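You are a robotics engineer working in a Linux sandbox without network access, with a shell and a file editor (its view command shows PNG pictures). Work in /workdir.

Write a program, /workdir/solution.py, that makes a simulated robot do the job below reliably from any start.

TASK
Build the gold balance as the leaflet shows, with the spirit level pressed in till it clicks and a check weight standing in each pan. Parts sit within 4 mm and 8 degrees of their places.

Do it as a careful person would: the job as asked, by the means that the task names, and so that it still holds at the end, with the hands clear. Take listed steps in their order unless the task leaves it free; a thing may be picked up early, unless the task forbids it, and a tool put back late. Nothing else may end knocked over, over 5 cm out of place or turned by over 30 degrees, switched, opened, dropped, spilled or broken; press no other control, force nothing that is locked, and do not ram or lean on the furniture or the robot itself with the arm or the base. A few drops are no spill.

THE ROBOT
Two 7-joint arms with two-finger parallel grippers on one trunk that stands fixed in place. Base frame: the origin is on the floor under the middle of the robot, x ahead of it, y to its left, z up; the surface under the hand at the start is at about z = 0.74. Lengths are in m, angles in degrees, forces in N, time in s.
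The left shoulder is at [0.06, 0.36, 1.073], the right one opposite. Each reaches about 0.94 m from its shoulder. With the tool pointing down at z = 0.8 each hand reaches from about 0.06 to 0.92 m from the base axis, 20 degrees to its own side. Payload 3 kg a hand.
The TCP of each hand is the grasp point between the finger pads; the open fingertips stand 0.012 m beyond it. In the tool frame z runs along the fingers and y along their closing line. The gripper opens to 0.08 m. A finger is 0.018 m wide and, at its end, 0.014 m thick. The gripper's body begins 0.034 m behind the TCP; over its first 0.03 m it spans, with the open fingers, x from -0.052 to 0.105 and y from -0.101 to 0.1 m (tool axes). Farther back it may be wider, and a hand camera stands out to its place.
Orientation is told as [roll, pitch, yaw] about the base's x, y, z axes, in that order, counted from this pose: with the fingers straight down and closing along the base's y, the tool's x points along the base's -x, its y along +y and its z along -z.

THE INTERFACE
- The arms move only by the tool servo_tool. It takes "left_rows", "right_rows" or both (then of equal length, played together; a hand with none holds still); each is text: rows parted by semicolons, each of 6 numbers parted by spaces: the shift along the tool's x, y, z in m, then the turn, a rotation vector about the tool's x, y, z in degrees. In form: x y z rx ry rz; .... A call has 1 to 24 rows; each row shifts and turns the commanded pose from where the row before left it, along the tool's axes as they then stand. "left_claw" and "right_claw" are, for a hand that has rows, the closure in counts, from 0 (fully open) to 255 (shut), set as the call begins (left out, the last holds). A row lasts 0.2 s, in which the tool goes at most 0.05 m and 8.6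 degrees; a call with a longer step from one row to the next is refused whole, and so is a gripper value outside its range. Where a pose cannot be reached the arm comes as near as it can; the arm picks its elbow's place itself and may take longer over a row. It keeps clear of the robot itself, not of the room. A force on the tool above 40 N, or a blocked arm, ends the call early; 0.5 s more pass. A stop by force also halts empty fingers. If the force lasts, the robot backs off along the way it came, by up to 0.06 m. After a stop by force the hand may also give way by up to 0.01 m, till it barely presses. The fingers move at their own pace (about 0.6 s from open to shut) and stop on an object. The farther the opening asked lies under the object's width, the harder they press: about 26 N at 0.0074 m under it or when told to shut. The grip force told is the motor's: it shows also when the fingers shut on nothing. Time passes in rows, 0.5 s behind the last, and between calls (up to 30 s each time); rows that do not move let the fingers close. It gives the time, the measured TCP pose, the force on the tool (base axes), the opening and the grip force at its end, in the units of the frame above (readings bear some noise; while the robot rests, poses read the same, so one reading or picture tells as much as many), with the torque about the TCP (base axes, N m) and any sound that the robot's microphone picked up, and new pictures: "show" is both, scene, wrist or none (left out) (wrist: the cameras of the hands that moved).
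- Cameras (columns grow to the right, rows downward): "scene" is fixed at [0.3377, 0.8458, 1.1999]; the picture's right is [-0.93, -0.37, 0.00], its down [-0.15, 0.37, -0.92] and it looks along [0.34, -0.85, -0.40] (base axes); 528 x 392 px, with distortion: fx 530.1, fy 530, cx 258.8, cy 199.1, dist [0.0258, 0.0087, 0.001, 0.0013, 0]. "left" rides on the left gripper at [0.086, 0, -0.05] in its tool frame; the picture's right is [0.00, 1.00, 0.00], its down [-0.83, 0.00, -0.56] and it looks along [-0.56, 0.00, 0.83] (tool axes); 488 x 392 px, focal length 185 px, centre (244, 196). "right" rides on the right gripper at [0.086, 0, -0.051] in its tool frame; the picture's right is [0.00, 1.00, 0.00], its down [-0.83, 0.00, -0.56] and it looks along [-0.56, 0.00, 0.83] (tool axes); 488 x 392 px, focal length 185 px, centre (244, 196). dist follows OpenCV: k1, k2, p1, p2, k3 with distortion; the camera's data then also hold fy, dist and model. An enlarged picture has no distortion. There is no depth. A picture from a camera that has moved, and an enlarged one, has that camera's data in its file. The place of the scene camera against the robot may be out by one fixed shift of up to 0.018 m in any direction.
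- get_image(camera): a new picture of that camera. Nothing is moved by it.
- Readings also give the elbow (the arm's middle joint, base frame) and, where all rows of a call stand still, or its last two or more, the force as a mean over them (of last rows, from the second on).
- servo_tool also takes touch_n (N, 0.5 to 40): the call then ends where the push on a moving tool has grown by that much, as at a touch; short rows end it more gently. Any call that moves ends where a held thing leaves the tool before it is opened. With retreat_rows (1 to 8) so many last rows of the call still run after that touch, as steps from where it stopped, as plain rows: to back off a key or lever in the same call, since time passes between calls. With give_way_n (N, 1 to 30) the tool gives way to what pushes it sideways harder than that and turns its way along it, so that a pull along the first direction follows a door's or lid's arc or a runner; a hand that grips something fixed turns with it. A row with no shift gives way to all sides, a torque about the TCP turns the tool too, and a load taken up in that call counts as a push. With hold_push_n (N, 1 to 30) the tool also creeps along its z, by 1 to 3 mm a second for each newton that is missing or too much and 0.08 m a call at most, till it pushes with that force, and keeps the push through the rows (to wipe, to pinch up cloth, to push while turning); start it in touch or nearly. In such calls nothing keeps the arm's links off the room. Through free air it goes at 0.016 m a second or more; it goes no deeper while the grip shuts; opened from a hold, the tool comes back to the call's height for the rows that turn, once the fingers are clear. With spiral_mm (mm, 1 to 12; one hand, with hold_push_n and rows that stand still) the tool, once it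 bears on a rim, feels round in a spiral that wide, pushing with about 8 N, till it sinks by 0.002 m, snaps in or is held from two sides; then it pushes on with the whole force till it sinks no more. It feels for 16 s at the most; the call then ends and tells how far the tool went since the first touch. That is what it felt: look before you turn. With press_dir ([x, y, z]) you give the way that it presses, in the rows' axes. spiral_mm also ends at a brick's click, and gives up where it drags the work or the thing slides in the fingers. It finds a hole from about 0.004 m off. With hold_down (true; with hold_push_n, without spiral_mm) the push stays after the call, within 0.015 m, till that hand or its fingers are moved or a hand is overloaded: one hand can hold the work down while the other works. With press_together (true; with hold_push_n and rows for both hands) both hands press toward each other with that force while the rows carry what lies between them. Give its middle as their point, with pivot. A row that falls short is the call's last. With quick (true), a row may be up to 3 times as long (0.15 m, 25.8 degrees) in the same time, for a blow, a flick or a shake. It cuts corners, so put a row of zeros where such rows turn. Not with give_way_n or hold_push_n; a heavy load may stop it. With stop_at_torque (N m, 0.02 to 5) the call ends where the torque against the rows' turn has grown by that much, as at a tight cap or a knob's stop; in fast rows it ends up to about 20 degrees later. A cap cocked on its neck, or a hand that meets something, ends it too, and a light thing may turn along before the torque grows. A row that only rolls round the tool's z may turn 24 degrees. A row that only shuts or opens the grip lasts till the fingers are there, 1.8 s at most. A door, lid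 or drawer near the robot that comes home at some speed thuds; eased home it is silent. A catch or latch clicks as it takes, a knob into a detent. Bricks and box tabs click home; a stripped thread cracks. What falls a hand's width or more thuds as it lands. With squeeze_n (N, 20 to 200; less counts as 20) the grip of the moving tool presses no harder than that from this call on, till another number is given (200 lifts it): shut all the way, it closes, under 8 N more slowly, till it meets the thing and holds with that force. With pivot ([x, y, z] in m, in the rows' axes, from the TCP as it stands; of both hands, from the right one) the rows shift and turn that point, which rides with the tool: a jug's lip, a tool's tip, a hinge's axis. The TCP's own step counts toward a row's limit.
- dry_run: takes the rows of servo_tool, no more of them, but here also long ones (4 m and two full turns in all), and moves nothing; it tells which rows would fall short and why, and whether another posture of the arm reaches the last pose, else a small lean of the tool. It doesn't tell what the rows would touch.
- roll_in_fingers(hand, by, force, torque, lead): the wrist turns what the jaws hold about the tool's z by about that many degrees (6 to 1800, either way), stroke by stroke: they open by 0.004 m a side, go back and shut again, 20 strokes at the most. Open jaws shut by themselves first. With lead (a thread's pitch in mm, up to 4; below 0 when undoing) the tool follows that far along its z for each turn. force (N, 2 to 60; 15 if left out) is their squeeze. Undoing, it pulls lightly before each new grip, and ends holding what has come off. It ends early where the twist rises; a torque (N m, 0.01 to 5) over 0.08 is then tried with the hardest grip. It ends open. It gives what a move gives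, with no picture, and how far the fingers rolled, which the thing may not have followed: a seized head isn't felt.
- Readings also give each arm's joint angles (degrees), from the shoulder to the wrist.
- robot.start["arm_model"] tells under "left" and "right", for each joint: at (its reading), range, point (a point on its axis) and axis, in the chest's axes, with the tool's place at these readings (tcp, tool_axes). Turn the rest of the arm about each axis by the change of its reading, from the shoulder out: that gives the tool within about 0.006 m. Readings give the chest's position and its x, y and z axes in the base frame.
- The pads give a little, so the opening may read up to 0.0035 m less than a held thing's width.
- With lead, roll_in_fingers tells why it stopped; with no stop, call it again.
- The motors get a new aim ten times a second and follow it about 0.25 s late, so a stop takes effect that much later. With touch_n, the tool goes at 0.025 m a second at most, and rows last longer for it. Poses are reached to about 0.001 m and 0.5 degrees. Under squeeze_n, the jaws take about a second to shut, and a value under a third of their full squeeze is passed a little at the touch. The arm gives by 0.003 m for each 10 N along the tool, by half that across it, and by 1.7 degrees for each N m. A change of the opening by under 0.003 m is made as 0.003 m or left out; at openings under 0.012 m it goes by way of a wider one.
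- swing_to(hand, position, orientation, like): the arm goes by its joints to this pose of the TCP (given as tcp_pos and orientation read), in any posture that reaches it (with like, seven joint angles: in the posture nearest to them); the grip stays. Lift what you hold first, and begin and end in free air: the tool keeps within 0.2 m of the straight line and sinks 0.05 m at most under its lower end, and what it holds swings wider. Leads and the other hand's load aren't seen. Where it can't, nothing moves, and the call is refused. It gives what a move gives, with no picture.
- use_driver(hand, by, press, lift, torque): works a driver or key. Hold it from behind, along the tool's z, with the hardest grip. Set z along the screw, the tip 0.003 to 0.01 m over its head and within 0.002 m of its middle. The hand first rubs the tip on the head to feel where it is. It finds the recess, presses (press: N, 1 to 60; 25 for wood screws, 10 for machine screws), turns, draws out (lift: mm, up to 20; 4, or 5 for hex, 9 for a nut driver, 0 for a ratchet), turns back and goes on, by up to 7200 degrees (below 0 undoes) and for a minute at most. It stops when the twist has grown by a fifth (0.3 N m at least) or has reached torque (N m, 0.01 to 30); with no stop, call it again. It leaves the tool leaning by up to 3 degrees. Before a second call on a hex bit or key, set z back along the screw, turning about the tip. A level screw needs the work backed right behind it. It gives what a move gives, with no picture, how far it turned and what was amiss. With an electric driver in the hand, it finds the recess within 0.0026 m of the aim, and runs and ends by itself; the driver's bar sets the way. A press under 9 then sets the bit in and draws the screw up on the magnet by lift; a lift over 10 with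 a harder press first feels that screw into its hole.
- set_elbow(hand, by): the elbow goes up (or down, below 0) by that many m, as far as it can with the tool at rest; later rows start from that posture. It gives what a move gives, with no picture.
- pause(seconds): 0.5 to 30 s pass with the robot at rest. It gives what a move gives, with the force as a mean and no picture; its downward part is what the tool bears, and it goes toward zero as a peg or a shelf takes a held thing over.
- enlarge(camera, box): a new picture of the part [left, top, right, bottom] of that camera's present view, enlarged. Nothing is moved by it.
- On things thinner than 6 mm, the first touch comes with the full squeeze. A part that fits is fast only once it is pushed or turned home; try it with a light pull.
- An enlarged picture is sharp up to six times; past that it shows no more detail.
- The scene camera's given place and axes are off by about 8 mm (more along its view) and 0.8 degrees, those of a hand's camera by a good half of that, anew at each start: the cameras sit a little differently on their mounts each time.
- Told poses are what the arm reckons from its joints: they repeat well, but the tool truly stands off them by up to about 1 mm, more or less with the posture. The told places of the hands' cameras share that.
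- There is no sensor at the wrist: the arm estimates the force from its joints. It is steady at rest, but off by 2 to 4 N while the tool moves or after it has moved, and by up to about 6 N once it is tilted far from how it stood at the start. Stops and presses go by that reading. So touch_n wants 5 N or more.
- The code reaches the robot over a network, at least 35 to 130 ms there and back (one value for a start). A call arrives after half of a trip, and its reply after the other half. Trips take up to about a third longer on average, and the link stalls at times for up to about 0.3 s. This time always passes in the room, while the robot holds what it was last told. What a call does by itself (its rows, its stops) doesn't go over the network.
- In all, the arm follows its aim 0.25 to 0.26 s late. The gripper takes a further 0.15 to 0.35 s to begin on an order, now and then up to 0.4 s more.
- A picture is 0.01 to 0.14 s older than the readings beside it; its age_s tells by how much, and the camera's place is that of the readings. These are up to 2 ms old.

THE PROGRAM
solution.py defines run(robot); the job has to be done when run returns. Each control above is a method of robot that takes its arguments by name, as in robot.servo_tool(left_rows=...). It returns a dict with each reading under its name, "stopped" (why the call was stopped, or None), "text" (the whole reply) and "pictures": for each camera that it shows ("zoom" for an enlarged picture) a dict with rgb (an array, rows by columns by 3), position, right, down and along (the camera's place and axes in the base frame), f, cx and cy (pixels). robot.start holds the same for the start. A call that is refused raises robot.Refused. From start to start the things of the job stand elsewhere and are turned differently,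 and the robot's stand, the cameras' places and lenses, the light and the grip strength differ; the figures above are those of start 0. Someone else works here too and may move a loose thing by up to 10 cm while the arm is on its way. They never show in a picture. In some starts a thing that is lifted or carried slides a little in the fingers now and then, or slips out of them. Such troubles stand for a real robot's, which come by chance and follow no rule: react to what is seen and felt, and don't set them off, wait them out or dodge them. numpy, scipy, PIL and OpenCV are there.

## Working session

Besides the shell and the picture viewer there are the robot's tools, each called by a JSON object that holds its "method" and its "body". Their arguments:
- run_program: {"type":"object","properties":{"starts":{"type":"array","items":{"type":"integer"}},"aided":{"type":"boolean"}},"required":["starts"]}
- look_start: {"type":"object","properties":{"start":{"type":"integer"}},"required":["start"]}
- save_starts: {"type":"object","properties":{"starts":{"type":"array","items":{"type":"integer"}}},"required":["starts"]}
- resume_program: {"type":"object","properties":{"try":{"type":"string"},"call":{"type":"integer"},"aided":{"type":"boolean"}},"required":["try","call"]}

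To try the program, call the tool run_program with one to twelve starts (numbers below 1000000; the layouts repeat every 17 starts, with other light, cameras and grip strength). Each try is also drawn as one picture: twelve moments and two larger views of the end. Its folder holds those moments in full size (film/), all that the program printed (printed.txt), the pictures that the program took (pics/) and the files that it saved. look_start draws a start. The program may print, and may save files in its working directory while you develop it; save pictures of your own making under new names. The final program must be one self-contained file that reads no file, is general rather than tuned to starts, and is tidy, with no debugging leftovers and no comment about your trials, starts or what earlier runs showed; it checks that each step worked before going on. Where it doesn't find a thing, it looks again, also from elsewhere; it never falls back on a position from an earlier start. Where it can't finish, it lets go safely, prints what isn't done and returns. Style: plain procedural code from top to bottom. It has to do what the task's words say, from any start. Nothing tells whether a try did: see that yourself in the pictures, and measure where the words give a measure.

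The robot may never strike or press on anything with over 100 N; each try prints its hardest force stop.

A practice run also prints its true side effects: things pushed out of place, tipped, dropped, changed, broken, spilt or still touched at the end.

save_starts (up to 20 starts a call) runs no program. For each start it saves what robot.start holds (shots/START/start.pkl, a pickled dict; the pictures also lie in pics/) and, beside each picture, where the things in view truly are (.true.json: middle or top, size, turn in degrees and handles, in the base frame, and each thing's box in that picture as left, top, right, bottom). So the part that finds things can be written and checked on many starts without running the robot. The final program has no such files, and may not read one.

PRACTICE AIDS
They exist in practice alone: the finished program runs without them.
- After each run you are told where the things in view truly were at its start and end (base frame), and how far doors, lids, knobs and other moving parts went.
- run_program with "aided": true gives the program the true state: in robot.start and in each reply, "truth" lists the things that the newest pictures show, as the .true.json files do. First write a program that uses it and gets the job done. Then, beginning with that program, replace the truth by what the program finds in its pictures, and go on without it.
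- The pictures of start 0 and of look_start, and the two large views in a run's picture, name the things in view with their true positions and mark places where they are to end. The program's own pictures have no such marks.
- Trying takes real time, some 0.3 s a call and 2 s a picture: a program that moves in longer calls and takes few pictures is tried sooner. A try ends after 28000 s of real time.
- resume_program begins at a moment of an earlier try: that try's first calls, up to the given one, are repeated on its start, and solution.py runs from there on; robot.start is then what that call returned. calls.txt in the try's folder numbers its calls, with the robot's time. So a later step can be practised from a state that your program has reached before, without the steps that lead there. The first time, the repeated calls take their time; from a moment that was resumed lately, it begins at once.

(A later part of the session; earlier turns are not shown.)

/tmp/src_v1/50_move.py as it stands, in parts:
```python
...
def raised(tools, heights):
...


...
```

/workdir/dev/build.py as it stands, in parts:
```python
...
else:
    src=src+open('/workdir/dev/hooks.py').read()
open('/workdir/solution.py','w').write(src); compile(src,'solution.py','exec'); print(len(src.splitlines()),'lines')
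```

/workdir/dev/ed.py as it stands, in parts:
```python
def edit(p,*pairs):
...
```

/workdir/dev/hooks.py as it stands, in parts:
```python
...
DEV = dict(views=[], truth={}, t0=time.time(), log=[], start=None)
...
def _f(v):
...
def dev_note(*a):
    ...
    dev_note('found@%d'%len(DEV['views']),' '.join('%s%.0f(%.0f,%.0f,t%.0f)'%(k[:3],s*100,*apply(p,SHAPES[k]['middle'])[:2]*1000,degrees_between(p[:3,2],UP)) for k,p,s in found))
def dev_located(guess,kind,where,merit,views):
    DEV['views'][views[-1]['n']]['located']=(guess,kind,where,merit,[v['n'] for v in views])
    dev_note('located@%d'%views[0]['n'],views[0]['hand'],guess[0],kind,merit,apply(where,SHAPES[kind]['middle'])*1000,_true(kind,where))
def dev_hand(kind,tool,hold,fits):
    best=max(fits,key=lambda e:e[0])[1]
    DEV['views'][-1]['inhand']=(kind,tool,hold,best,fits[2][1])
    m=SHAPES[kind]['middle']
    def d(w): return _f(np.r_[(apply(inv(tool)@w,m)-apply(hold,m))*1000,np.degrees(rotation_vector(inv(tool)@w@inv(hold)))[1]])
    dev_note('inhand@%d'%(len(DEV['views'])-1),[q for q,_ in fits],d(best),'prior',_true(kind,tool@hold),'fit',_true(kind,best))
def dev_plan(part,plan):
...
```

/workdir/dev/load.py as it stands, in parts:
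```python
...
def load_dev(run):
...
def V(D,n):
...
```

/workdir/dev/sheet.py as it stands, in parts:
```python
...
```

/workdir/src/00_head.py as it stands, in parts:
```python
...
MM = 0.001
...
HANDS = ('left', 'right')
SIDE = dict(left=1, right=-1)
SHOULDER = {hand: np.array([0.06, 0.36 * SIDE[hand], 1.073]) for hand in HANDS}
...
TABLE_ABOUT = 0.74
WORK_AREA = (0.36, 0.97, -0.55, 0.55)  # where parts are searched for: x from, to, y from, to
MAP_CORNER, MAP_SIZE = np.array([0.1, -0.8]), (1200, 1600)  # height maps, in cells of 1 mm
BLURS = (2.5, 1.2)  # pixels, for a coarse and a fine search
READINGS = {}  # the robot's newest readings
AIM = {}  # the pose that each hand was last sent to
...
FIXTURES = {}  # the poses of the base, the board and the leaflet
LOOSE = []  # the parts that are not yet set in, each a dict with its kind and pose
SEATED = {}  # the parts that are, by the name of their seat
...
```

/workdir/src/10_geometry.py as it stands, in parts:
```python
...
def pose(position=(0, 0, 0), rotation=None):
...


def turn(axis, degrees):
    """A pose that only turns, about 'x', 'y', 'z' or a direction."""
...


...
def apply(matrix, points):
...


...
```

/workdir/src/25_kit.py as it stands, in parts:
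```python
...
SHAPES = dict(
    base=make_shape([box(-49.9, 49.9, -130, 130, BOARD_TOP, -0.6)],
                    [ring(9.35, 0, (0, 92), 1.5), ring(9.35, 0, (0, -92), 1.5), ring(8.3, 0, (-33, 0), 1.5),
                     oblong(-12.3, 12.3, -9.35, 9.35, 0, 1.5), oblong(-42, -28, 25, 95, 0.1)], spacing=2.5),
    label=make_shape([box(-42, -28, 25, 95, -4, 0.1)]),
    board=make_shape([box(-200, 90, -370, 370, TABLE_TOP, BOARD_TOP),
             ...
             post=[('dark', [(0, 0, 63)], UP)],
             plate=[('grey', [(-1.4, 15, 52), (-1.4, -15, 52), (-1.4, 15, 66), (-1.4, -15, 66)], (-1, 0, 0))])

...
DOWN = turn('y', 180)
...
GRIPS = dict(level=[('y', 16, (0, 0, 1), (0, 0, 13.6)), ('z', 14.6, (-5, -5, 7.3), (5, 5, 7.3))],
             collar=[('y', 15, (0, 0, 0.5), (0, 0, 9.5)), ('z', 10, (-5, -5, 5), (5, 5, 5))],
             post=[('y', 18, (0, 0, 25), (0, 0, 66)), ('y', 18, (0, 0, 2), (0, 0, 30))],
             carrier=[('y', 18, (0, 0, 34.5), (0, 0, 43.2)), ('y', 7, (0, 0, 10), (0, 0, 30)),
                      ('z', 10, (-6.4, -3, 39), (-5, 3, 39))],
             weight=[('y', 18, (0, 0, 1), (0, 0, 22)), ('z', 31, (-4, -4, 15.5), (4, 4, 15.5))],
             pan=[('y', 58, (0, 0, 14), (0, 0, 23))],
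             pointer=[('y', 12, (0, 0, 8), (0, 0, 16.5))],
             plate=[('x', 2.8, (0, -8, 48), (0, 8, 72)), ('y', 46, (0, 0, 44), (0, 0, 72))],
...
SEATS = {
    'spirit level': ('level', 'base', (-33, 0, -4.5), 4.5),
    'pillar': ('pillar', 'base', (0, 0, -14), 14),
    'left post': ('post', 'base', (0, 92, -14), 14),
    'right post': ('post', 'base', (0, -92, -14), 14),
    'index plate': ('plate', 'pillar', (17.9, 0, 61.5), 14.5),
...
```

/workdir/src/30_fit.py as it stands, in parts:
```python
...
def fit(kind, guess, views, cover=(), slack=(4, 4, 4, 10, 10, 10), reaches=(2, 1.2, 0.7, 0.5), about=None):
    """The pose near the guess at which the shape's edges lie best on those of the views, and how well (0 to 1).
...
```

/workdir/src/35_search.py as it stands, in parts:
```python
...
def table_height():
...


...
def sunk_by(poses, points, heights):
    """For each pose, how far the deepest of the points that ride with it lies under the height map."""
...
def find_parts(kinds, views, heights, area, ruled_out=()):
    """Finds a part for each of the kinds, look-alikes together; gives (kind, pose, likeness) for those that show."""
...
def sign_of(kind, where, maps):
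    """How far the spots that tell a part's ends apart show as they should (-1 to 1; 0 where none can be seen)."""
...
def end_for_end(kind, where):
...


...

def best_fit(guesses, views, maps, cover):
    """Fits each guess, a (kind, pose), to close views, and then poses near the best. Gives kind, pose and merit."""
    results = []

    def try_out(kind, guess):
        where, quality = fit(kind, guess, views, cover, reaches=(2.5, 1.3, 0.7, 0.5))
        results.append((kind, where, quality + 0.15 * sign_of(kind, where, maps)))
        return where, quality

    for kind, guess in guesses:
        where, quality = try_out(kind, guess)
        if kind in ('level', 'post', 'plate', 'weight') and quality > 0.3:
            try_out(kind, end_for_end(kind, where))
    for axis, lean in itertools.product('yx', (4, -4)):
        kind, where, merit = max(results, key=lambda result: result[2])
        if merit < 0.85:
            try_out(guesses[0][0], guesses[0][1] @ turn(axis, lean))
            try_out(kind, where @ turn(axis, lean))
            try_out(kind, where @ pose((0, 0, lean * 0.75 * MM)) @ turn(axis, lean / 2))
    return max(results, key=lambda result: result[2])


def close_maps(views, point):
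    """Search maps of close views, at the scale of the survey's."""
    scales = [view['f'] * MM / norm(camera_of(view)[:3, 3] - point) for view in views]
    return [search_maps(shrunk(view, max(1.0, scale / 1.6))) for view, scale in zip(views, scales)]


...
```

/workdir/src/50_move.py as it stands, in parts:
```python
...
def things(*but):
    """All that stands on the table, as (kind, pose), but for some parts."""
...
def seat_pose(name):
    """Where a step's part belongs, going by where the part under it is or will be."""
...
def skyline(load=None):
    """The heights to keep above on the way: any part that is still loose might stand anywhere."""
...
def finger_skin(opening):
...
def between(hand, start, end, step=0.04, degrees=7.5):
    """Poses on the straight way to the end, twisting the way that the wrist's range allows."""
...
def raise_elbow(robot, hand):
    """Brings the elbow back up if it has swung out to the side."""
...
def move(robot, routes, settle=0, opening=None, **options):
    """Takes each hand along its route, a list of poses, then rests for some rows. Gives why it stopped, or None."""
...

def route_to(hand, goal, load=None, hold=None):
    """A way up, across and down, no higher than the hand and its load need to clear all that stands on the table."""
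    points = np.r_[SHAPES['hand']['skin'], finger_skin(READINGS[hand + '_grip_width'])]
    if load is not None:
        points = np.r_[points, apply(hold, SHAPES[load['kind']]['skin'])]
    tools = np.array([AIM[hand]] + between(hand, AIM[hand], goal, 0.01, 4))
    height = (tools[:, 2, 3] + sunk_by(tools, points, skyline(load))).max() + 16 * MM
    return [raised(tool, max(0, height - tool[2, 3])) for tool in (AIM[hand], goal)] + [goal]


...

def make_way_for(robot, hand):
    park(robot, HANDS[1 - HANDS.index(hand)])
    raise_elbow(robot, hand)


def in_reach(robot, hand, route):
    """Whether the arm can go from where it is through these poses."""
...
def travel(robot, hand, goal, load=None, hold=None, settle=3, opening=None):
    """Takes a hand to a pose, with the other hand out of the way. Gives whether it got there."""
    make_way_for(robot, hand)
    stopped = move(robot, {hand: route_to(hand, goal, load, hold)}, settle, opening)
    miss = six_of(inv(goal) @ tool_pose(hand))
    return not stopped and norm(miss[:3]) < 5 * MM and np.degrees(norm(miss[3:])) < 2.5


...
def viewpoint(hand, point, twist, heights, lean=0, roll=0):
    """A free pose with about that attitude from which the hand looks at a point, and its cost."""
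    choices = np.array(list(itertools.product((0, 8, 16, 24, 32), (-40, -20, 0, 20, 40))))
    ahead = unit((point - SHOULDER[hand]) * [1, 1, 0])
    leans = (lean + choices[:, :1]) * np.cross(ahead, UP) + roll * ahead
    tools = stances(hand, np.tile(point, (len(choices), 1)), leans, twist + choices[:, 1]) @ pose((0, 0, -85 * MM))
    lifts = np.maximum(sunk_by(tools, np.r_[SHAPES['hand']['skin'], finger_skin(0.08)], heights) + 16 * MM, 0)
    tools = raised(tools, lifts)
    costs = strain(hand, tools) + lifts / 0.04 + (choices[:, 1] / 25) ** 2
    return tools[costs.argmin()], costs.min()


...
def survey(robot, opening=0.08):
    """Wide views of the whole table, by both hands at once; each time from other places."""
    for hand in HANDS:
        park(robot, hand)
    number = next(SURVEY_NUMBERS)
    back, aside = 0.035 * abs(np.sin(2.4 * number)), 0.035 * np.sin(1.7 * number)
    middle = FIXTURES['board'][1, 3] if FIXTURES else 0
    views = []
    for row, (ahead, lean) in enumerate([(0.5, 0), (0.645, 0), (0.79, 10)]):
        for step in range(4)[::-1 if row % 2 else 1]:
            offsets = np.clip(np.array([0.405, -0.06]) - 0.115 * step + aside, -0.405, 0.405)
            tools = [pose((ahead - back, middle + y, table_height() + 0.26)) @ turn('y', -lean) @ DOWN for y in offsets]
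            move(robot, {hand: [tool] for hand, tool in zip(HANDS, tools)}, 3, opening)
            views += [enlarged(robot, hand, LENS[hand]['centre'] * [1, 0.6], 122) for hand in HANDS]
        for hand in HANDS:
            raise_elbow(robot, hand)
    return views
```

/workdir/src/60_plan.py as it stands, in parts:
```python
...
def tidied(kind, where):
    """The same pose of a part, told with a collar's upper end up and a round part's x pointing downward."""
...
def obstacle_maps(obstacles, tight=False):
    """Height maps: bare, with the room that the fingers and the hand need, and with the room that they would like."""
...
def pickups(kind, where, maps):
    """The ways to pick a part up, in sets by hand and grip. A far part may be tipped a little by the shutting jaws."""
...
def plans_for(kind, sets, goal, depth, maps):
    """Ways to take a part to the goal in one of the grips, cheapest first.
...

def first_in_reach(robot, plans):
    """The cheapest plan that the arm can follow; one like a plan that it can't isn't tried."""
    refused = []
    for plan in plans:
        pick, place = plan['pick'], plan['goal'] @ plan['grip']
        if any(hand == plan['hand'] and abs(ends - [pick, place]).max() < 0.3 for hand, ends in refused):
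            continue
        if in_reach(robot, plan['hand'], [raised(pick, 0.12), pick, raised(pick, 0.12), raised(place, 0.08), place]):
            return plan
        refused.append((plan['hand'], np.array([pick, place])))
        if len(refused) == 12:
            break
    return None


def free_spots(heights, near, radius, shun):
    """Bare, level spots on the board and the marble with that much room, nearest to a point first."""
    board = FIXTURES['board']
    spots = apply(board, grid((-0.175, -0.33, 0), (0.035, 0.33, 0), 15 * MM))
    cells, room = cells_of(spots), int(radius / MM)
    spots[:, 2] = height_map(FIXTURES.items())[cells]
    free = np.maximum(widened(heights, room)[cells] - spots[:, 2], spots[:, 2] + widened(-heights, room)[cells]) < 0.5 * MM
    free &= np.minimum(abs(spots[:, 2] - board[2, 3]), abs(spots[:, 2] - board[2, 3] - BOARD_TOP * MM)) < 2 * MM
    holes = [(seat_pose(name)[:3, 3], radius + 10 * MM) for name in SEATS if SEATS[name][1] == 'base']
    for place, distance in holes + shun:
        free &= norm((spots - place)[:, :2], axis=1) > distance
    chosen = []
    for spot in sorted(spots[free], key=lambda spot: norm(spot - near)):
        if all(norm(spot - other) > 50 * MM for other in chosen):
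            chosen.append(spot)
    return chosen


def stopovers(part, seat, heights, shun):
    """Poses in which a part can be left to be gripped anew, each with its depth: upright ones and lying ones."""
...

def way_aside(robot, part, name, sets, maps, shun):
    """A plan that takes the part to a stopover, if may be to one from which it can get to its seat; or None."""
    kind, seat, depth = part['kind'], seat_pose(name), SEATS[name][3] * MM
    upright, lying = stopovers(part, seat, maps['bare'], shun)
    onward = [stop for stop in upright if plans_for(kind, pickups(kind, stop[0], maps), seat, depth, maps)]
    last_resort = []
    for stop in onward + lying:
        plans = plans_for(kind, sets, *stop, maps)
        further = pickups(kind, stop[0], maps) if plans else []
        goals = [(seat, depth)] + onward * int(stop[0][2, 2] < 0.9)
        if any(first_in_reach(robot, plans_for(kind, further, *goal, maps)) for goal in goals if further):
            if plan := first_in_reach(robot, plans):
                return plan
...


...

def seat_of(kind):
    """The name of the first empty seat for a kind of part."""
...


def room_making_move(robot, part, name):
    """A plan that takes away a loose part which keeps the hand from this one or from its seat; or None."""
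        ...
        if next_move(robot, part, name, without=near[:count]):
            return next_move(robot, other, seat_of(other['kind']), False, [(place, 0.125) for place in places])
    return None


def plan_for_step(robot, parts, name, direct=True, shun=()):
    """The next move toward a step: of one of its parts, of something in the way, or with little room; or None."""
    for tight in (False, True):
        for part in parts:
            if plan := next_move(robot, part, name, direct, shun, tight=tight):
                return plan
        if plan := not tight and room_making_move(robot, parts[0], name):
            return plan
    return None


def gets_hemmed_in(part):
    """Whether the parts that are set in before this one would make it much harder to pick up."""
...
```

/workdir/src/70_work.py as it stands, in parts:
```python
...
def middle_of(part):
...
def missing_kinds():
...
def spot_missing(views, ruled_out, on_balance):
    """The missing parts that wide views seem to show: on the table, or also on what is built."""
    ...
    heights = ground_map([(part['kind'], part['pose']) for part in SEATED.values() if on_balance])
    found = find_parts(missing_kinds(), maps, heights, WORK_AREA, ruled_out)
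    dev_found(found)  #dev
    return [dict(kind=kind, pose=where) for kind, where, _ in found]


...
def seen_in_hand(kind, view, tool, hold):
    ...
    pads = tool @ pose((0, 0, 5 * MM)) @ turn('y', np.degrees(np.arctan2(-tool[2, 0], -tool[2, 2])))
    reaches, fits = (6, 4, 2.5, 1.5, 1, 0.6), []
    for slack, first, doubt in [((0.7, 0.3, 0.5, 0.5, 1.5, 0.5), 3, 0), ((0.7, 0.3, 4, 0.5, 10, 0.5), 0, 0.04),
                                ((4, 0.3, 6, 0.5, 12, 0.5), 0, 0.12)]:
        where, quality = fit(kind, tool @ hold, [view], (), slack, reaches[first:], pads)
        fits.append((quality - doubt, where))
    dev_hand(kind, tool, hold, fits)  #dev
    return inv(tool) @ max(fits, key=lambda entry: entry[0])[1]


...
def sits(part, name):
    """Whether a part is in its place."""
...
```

View /tmp/v.png

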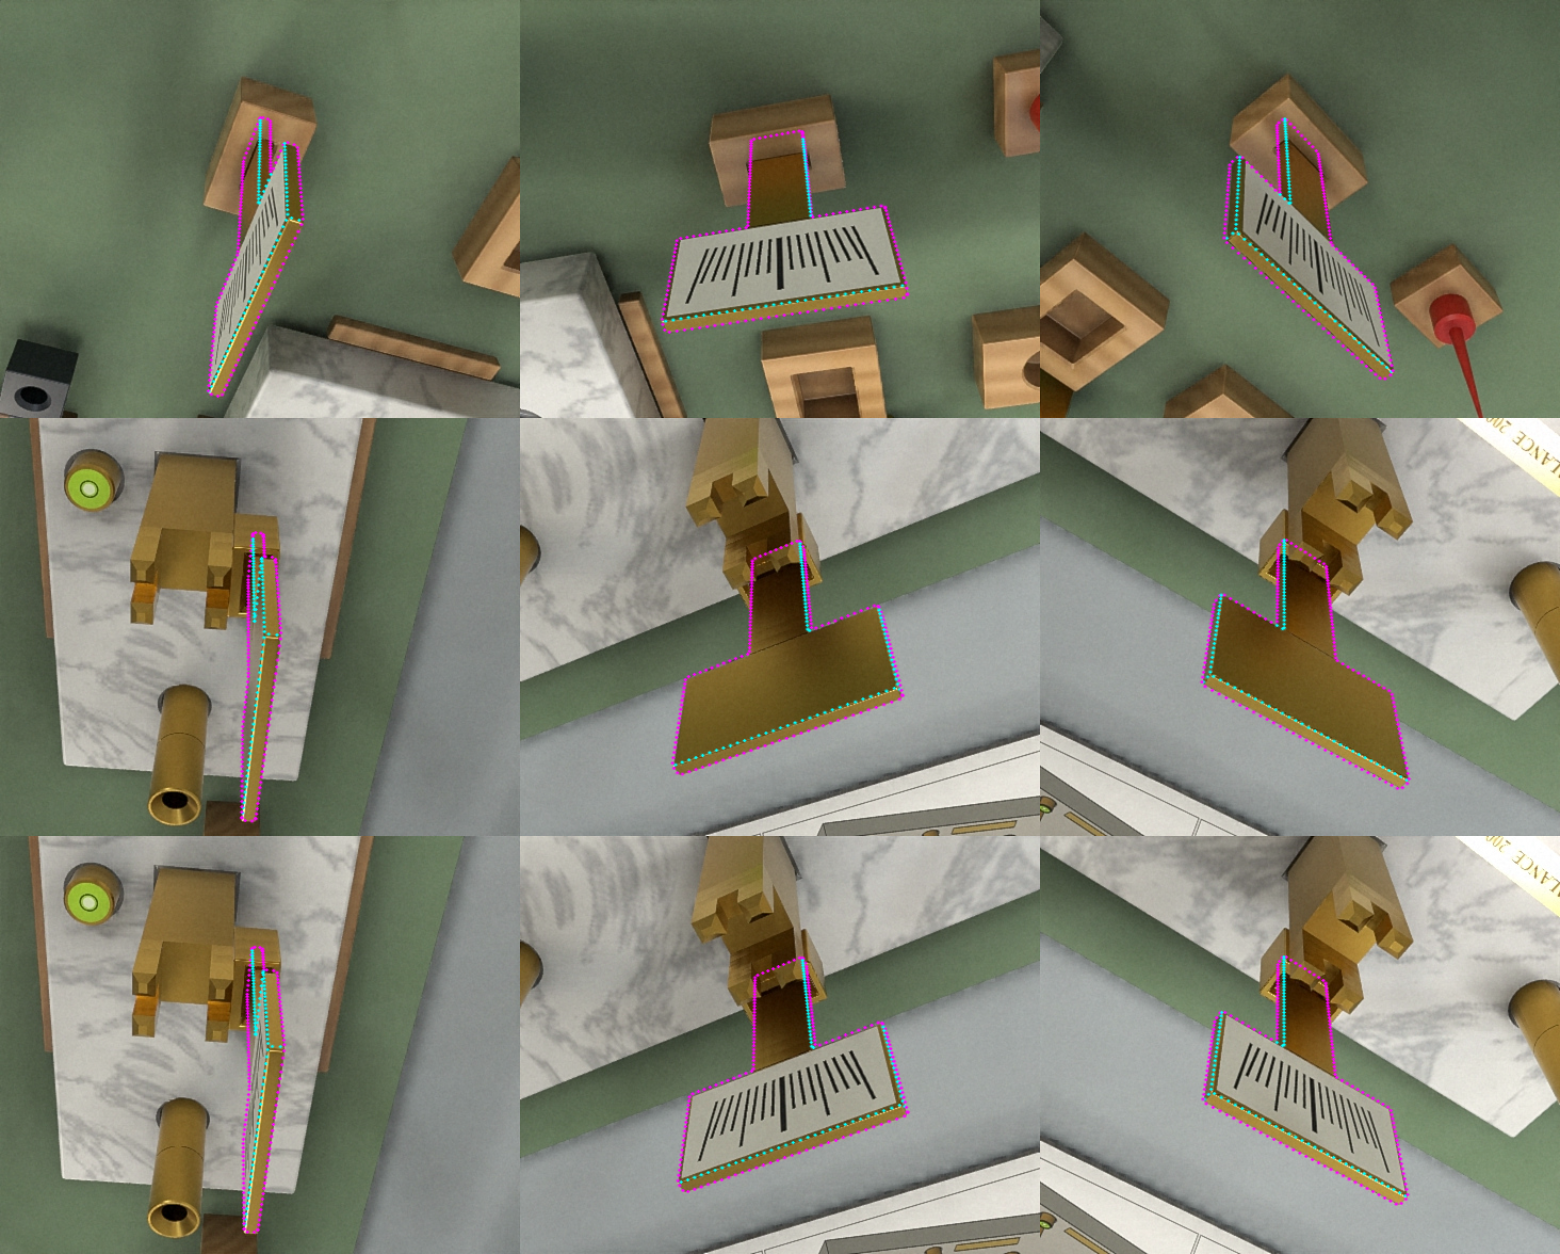

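```bash
cd /workdir; cat > dev/state.py <<'EOF'
exec(open('/workdir/dev/load.py').read())
class Fake:
    Refused=ValueError
    def dry_run(self,**k): return dict(text='ok')
R=Fake()
def state(run,n):
    """LOOSE and SEATED as they were at view n"""
    D=load_dev(run); SEATED.clear(); LOOSE.clear()
    for k,p in D['views'][n]['things']:
        if k in ('base','board','leaflet'): continue
        part=dict(kind=k,pose=p); name=next((m for m in SEATS if SEATS[m][0]==k and m not in SEATED and sits(part,m)),None)
        if name: SEATED[name]=part
        else: LOOSE.append(part)
    for h in HANDS: AIM[h]=pose((0.53, SHOULDER[h][1], table_height() + 0.36)) @ DOWN; READINGS[h+'_joint angles']=[0]*7; READINGS[h+'_grip_width']=0.08
    DEV['log'].clear(); return D
def show(part,plans,n=6):
    for p in plans[:n]: dev_plan(part,dict(part=part,onto=1)|p if p else None)
    print('\n'.join(DEV['log'])); DEV['log'].clear()
EOF
cat > /tmp/w.py <<'EOF'
exec(open('/workdir/dev/state.py').read())
D=state('014_start10',167); print(list(SEATED)); part=[p for p in LOOSE if p['kind']=='pointer'][0]
print(_f(part['pose']),_f(SEATED['index plate']['pose']),_f(seat_pose('pointer')))
for tight in (0,1):
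    maps=obstacle_maps(things(part),tight); sets=pickups('pointer',part['pose'],maps); print([(s['hand'],len(s['grips'])) for s in sets])
    show(part,plans_for('pointer',sets,seat_pose('pointer'),0.008,maps))
GRIPS['pointer']=[('y',3.4,(0,0,19),(0,0,30))]
maps=obstacle_maps(things(part)); sets=pickups('pointer',part['pose'],maps); print([(s['hand'],len(s['grips'])) for s in sets])
show(part,plans_for('pointer',sets,seat_pose('pointer'),0.008,maps))
EOF
python /tmp/w.py; grep -h "plan pointer" runs/01[134]*/log.txt | grep final | cut -c1-100; grep -h -A2 "plan pointer.*final" runs/01[134]*/log.txt | grep grasped | cut -c1-14 | xargs
```

```text
['spirit level', 'pillar', 'left post', 'right post', 'index plate', 'beam', 'left collar', 'right collar']
<[602.9 223.0 753.0] [-0.19 0.20 85.5]> <[696.7 -36.8 821.4] [0.08 -3.8 -0.04]> <[678.5 -36.7 833.6] [-0.00 0.00 -0.03]>
[('left', 246), ('right', 111)]

[('left', 256), ('right', 118)]
plan pointer right final 4.3 w12 grip [0 0 23] lean10 tw-7 -> lean10 tw-28 
plan pointer right final 4.3 w12 grip [-1 0 23] lean10 tw16 -> lean10 tw-28 
plan pointer left final 4.3 w12 grip [-1 0 23] lean10 tw77 -> lean10 tw33 
plan pointer left final 4.4 w12 grip [-1 0 23] lean10 tw100 -> lean10 tw33 
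plan pointer right final 4.5 w12 grip [0 0 23] lean10 tw-29 -> lean10 tw-28 
plan pointer left final 4.5 w12 grip [-1 0 23] lean10 tw122 -> lean10 tw33 
[('left', 264), ('right', 135)]
plan pointer left final 2.02 w3 grip [0 0 31] lean5 tw55 -> lean5 tw33 
plan pointer left final 2.02 w3 grip [0 0 31] lean5 tw-35 -> lean5 tw33 
plan pointer left final 2.03 w3 grip [0 1 31] lean5 tw32 -> lean5 tw33 
plan pointer left final 2.04 w3 grip [1 0 31] lean5 tw-58 -> lean5 tw33 
plan pointer left final 2.04 w3 grip [0 1 31] lean5 tw10 -> lean5 tw33 
plan pointer left final 2.05 w3 grip [0 1 31] lean5 tw-13 -> lean5 tw33 
plan pointer right final 3.6 w12 grip [0 0 24] lean10 tw-6 -> lean10 tw-22 
plan pointer left final 3.7 w12 grip [0 -1 24] lean15 tw-2 -> lean15 tw30 
plan pointer left final 5.8 w12 grip [0 1 24] lean25 tw-7 -> lean25 tw23 
plan pointer right final 6.6 w12 grip [1 1 25] lean30 tw-8 -> lean30 tw-27 
plan pointer left final 4.9 w12 grip [0 -1 24] lean15 tw10 -> lean15 tw29 
plan pointer left final 7.1 w12 grip [-1 1 25] lean30 tw71 -> lean30 tw27 
plan pointer left final 5.0 w12 grip [1 0 25] lean15 tw-49 -> lean15 tw26 
plan pointer left final 5.0 w12 grip [0 1 25] lean15 tw61 -> lean15 tw23 
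plan pointer left final 3.5 w12 grip [0 0 24] lean10 tw33 -> lean10 tw23 
plan pointer left final 4.2 w12 grip [1 0 24] lean15 tw94 -> lean15 tw29 
plan pointer left final 5.1 w12 grip [0 0 24] lean10 tw-3 -> lean10 tw29 
plan pointer right final 8.1 w12 grip [-1 1 25] lean30 tw1 -> lean30 tw-34 
plan pointer right final 10.3 w12 grip [2 -1 25] lean35 tw152 -> lean35 tw146 
plan pointer right final 10.3 w12 grip [1 0 25] lean30 tw14 -> lean30 tw-34 
plan pointer left final 6.9 w12 grip [0 1 24] lean25 tw92 -> lean25 tw26 
plan pointer left final 7.1 w12 grip [1 1 24] lean25 tw76 -> lean25 tw26 
grasped 10.6 1 grasped 10.5 1 grasped 10.7 1 grasped 10.4 1 grasped 10.7 1 grasped 10.5 1 grasped 10.7 1 grasped 10.8 1 grasped 10.8 1 grasped 10.7 1 grasped 10.4 1 grasped 10.7 1 grasped 10.3 1
```

```bash
cd /workdir; python - <<'EOF'
import re,glob,numpy as np
n=0
for f in sorted(glob.glob('runs/01[34]*/log.txt')):
    kind=''
    for l in open(f):
        if l.startswith('plan'): kind=l.split()[1]
        if l.startswith('inhand'):
            b=[np.array(list(map(float,m.split()))) for m in re.findall(r'\[([^\]]*)\]',l)]; n+=1
            if len(b)==4 and (b[0].argmax()>0 or np.linalg.norm(b[2])>2.5 or np.linalg.norm(b[3])>2.5): print(f.split('/')[1],kind,l.strip()[6:150])
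print(n)
EOF
```

```text
013_start0 weight @192 [0.76 0.72 0.64] [-0.27 0.25 -0.25 0.48] prior err[1.72 -0.39 -1.92] tilt 0/1 fit err[2.07 -0.26 -1.68] tilt 1/1
013_start0 weight @197 [0.62 0.70 0.57] [0.03 -0.43 1.58 0.35] prior err[1.42 0.24 0.35] tilt 0/2 fit err[1.56 -0.16 -1.23] tilt 0/2
013_start16 carrier @141 [0.51 0.49 0.43] [0.35 0.07 0.54 0.02] prior err[-2.79 0.05 2.27] tilt 80/79 fit err[-3.2 0.21 1.77] tilt 80/79
013_start2 carrier @141 [0.61 0.53 0.47] [-1.45 0.10 -0.81 -0.16] prior err[2.75 0.19 0.47] tilt 80/83 fit err[1.47 -0.09 1.49] tilt 81/83
013_start7 beam @117 [0.70 0.71 0.63] [1.55 -0.31 -5.0 2.77] prior err[0.89 0.81 -0.22] tilt 0/0 fit err[1.19 0.63 5.0] tilt 3/0
013_start7 weight @207 [0.77 0.74 0.66] [-0.05 -0.45 -0.34 0.59] prior err[1.89 0.41 -1.82] tilt 0/1 fit err[1.75 -0.03 -1.48] tilt 1/1
014_start10 beam @153 [0.63 0.68 0.61] [1.32 1.30 -4.5 2.10] prior err[0.50 0.76 0.70] tilt 0/1 fit err[-0.80 0.25 5.3] tilt 2/1
014_start4 post @97 [0.72 0.74 0.68] [-0.46 0.06 1.58 -0.22] prior err[0.34 -0.29 0.72] tilt 0/0 fit err[0.60 -0.48 -0.89] tilt 0/0
014_start4 beam @117 [0.60 0.64 0.56] [2.01 -0.01 -4.0 1.88] prior err[0.80 -0.67 -0.38] tilt 0/0 fit err[0.80 0.61 3.9] tilt 2/0
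014_start4 pointer @142 [0.63 0.64 0.57] [-0.44 -0.60 0.14 5.2] prior err[0.35 -0.04 -0.84] tilt 0/1 fit err[0.80 -0.63 -0.73] tilt 5/1
014_start4 carrier @157 [0.31 0.42 0.30] [0.49 -0.59 -3.7 -0.03] prior err[-0.92 0.67 0.00] tilt 80/84 fit err[-0.62 -0.56 3.5] tilt 80/84
014_start8 beam @112 [0.65 0.66 0.59] [1.75 -0.35 -3.4 2.03] prior err[-0.34 0.18 -0.09] tilt 0/0 fit err[0.01 -0.97 3.6] tilt 2/0
014_start9 beam @126 [0.64 0.67 0.59] [0.53 -0.63 1.21 -2.52] prior err[-0.35 0.03 2.93] tilt 0/4 fit err[-0.98 0.77 1.83] tilt 2/4
203
```

```bash
cd /workdir; cat > /tmp/e63.py <<'EOF'
exec(open('/workdir/dev/ed.py').read())
edit('src/00_head.py',("WORK_AREA = (0.36, 0.97, -0.55, 0.55)  # where parts are searched for: x from, to, y from, to\n",
"WORK_AREA = (-0.28, 0.25, -0.54, 0.53)  # where parts are searched for, from the marble's middle: x from, to, y from, to\n"))
edit('src/25_kit.py',
("pointer=[('y', 12, (0, 0, 8), (0, 0, 16.5))],","pointer=[('y', 12, (0, 0, 8), (0, 0, 16.5)), ('y', 3.4, (0, 0, 19), (0, 0, 30))],"),
("(-1.4, -15, 66)], (-1, 0, 0))])","(-1.4, -15, 66)], (-1, 0, 0)),\n                    ('brass', [(1.4, 15, 52), (1.4, -15, 52), (1.4, 15, 66), (1.4, -15, 66)], (1, 0, 0))])"))
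edit('src/35_search.py',
(('def best_fit(guesses, views, maps, cover):','def close_maps'),'''def best_fit(guesses, views, maps, cover):
    """Fits each guess, a (kind, pose), to close views, and then poses near the best. Gives kind, pose and merit."""
    results = []

    def try_out(kind, guess):
        where, quality = fit(kind, guess, views, cover, reaches=(2.5, 1.3, 0.7, 0.5))
        results.append((kind, where, quality + 0.15 * sign_of(kind, where, maps)))
        if kind in ('level', 'post', 'plate', 'weight') and quality > 0.3:
            where, quality = fit(kind, end_for_end(kind, where), views, cover, reaches=(1.3, 0.7, 0.5))
            results.append((kind, where, quality + 0.15 * sign_of(kind, where, maps)))

    for kind, guess in guesses:
        try_out(kind, guess)
    for axis, lean in itertools.product('yx', (4, -4)):
        kind, where, merit = max(results, key=lambda result: result[2])
        if merit < 0.85:
            try_out(guesses[0][0], guesses[0][1] @ turn(axis, lean))
            try_out(kind, where @ turn(axis, lean))
            try_out(kind, where @ pose((0, 0, lean * 0.75 * MM)) @ turn(axis, lean / 2))
    return max(results, key=lambda result: result[2])


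'''))
edit('src/50_move.py',
(('def route_to(hand, goal, load=None, hold=None):','def make_way_for'),'''def riders(opening, load=None, hold=None):
    """Points all over a hand and the part that it holds, in the tool's frame."""
    points = np.r_[SHAPES['hand']['skin'], finger_skin(opening)]
    return points if load is None else np.r_[points, apply(hold, SHAPES[load['kind']]['skin'])]


def route_to(hand, start, goal, points, heights):
    """A way up, across and down, no higher than the points that ride with the tool need to clear the heights."""
    tools = np.array([start] + between(hand, start, goal, 0.01, 4))
    height = (tools[:, 2, 3] + sunk_by(tools, points, heights)).max() + 16 * MM
    return [raised(tool, max(0, height - tool[2, 3])) for tool in (start, goal)] + [goal]


def park(robot, hand):
    """Takes a hand up and back to its own side, unless it is there."""
    goal = pose((0.43, 0.03 + 0.4 * SIDE[hand], table_height() + 0.36)) @ DOWN
    if abs(AIM[hand] - goal).max() > 0.03:
        raise_elbow(robot, hand)
        move(robot, {hand: [raised(AIM[hand], max(0, table_height() + 0.27 - AIM[hand][2, 3])), goal]})


'''),
('''    stopped = move(robot, {hand: route_to(hand, goal, load, hold)}, settle, opening)
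''','''    route = route_to(hand, AIM[hand], goal, riders(READINGS[hand + '_grip_width'], load, hold), skyline(load))
    stopped = move(robot, {hand: route}, settle, opening)
'''),
("sunk_by(tools, np.r_[SHAPES['hand']['skin'], finger_skin(0.08)], heights)","sunk_by(tools, riders(0.08), heights)"),
('''    middle = FIXTURES['board'][1, 3] if FIXTURES else 0
    views = []
    for row, (ahead, lean) in enumerate([(0.5, 0), (0.645, 0), (0.79, 10)]):
''','''    depth, middle = FIXTURES['board'][:2, 3] if FIXTURES else (0.7, 0)
    views = []
    for row, (ahead, lean) in enumerate([(depth - 0.2, 0), (depth - 0.055, 0), (min(depth + 0.09, 0.79), 10)]):
'''))
edit('src/60_plan.py',
(('def first_in_reach(robot, plans):','def free_spots'),'''def first_in_reach(robot, part, plans):
    """The cheapest plan for a part that the arm can follow; one like a plan that it can't isn't tried."""
    refused, heights = [], skyline(part) if plans else None
    for plan in plans:
        hand, pick, place = plan['hand'], plan['pick'], plan['goal'] @ plan['grip']
        if any(hand == other and abs(ends - [pick, place]).max() < 0.3 for other, ends in refused):
            continue
        there = route_to(hand, AIM[hand], pick, riders(0.08), heights)
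        onward = route_to(hand, pick, place, riders(plan['width'], part, inv(plan['grip'])), heights)
        if in_reach(robot, hand, there + onward):
            return plan
        refused.append((hand, np.array([pick, place])))
        if len(refused) == 12:
            break
    return None


'''),
(('def way_aside(','def seat_of'),'''def way_aside(robot, part, name, sets, maps, shun, any_stop):
    """A plan that takes the part to a stopover from which it can get to its seat, or to any stopover; or None."""
    kind, seat, depth = part['kind'], seat_pose(name), SEATS[name][3] * MM
    upright, lying = stopovers(part, seat, maps['bare'], shun)
    onward = [stop for stop in upright if plans_for(kind, pickups(kind, stop[0], maps), seat, depth, maps)]
    for stop in upright + lying if any_stop else onward + lying:
        plans = plans_for(kind, sets, *stop, maps)
        further = pickups(kind, stop[0], maps) if plans else []
        goals = [(seat, depth)] + onward * int(stop[0][2, 2] < 0.9) if further else []
        if any_stop or any(first_in_reach(robot, part, plans_for(kind, further, *goal, maps)) for goal in goals):
            if plan := first_in_reach(robot, part, plans):
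                return plan
    return None


def next_move(robot, part, name, direct=True, shun=(), without=(), tight=False, any_stop=False):
    """A plan that takes the part to its seat or else to a stopover, away from the (place, distance) to shun; or None.

    It may be asked what would be without some other parts."""
    kind, parent, _, depth = SEATS[name]
    maps = obstacle_maps(things(part, *without), tight)
    sets = pickups(kind, part['pose'], maps)
    if not sets:
        return None
    plan = direct and first_in_reach(robot, part, plans_for(kind, sets, seat_pose(name), depth * MM, maps))
    if plan:
        return plan | dict(part=part, onto=parent)
    plan = way_aside(robot, part, name, sets, maps, [(part['pose'][:3, 3], 25 * MM), *shun], any_stop)
    return plan and plan | dict(part=part, onto=None)


'''),
('''            return next_move(robot, other, seat_of(other['kind']), False, [(place, 0.125) for place in places])
''','''            task = robot, other, seat_of(other['kind']), False, [(place, 0.125) for place in places]
            return next_move(*task) or next_move(*task, any_stop=True)
'''),
(('def plan_for_step(','def gets_hemmed_in'),'''def plan_for_step(robot, parts, name, direct=True, shun=()):
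    """The next move toward a step: of one of its parts, of something in the way, with little room, or just aside."""
    for daring in (dict(), dict(tight=True), dict(tight=True, any_stop=True)):
        for part in parts:
            if plan := next_move(robot, part, name, direct, shun, **daring):
                return plan
        if plan := not daring and room_making_move(robot, parts[0], name):
            return plan
    return None


'''))
edit('src/70_work.py',
("    found = find_parts(missing_kinds(), maps, heights, WORK_AREA, ruled_out)\n","    area = np.repeat(FIXTURES['base'][:2, 3], 2) + WORK_AREA\n    found = find_parts(missing_kinds(), maps, heights, area, ruled_out)\n"),
("((0.7, 0.3, 4, 0.5, 10, 0.5), 0, 0.04)","((0.7, 0.3, 4, 0.5, 10, 0.5), 0, 0.07)"),
("((4, 0.3, 6, 0.5, 12, 0.5), 0, 0.12)","((4, 0.3, 6, 0.5, 12, 0.5), 0, 0.13)"),
("        fits.append((quality - doubt, where))\n","        rise = (apply(where, middle) - apply(tool @ hold, middle))[2]\n        fits.append((quality - doubt - 0.1 * (rise > 2 * MM), where))\n"),
("    reaches, fits = (6, 4, 2.5, 1.5, 1, 0.6), []\n","    middle, reaches, fits = SHAPES[kind]['middle'], (6, 4, 2.5, 1.5, 1, 0.6), []\n"))
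edit('dev/hooks.py',("def dev_located(guess,kind,where,merit,views):\n","def dev_located(guess,kind,where,merit,views):\n    if not views: return dev_note('NO VIEWS',kind,where)\n"),
("    DEV['views'][-1]['inhand']","    DEV['views'][-1]['inhand']"))
edit('dev/state.py',("pose((0.53, SHOULDER[h][1], table_height() + 0.36))","pose((0.43, 0.03+0.4*SIDE[h], table_height() + 0.36))"))
edit('dev/t11.py',("pose((0.53, SHOULDER[h][1], table_height() + 0.36))","pose((0.43, 0.03+0.4*SIDE[h], table_height() + 0.36))"))
EOF
python /tmp/e63.py; python dev/build.py; cat > /tmp/w.py <<'EOF'
exec(open('/workdir/dev/state.py').read())
for n in (167,176):
    D=state('014_start10',n); part=[p for p in LOOSE if p['kind']=='pointer'][0]
    for i in range(3):
        t=time.time(); plan=plan_for_step(R,[part],'pointer'); dev_plan(part,plan); print(DEV['log'][-1],round(time.time()-t,1))
        if not plan or plan['onto']: break
        part['pose']=tidied('pointer',plan['goal'])
D=state('014_start8',130)
LOOSE[:]=[p for p in LOOSE if p['kind']!='collar']; print(missing_kinds())
print([(p['kind'],middle_of(p)) for p in spot_missing([V(D,n) for n in range(129,153)],[],False)], DEV['log'])
EOF
python /tmp/w.py
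```

```text
1912 lines
plan pointer left final 4.0 w3 grip [0 0 31] lean5 tw55 -> lean5 tw33  3.0
plan pointer left final 12.6 w3 grip [-10 0 32] lean50 tw-98 -> lean40 tw33  1.4
['collar']
[] ['found@0 ']
```

```bash
cd /workdir && ls && wc -l src/* && cat dev/state.py && cat dev/build.py
```

```text
dev
pics
runs
shots
solution.py
src
start0
   37 src/00_head.py
  111 src/10_geometry.py
  170 src/20_shapes.py
  113 src/25_kit.py
   69 src/30_fit.py
  361 src/35_search.py
   64 src/40_calib.py
  263 src/50_move.py
  281 src/60_plan.py
  386 src/70_work.py
 1855 total
exec(open('/workdir/dev/load.py').read())
class Fake:
    Refused=ValueError
    def dry_run(self,**k): return dict(text='ok')
R=Fake()
def state(run,n):
    """LOOSE and SEATED as they were at view n"""
    D=load_dev(run); SEATED.clear(); LOOSE.clear()
    for k,p in D['views'][n]['things']:
        if k in ('base','board','leaflet'): continue
        part=dict(kind=k,pose=p); name=next((m for m in SEATS if SEATS[m][0]==k and m not in SEATED and sits(part,m)),None)
        if name: SEATED[name]=part
        else: LOOSE.append(part)
    for h in HANDS: AIM[h]=pose((0.43, 0.03+0.4*SIDE[h], table_height() + 0.36)) @ DOWN; READINGS[h+'_joint angles']=[0]*7; READINGS[h+'_grip_width']=0.08
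    DEV['log'].clear(); return D
def show(part,plans,n=6):
    for p in plans[:n]: dev_plan(part,dict(part=part,onto=1)|p if p else None)
    print('\n'.join(DEV['log'])); DEV['log'].clear()
import glob,sys,re
src=''.join(open(f).read() for f in sorted(glob.glob('/workdir/src/*.py')))
if 'final' in sys.argv:
    src=''.join(l for l in src.splitlines(True) if not l.rstrip().endswith('#dev')).rstrip()+'\n'
else:
    src=src+open('/workdir/dev/hooks.py').read()
open('/workdir/solution.py','w').write(src); compile(src,'solution.py','exec'); print(len(src.splitlines()),'lines')
```

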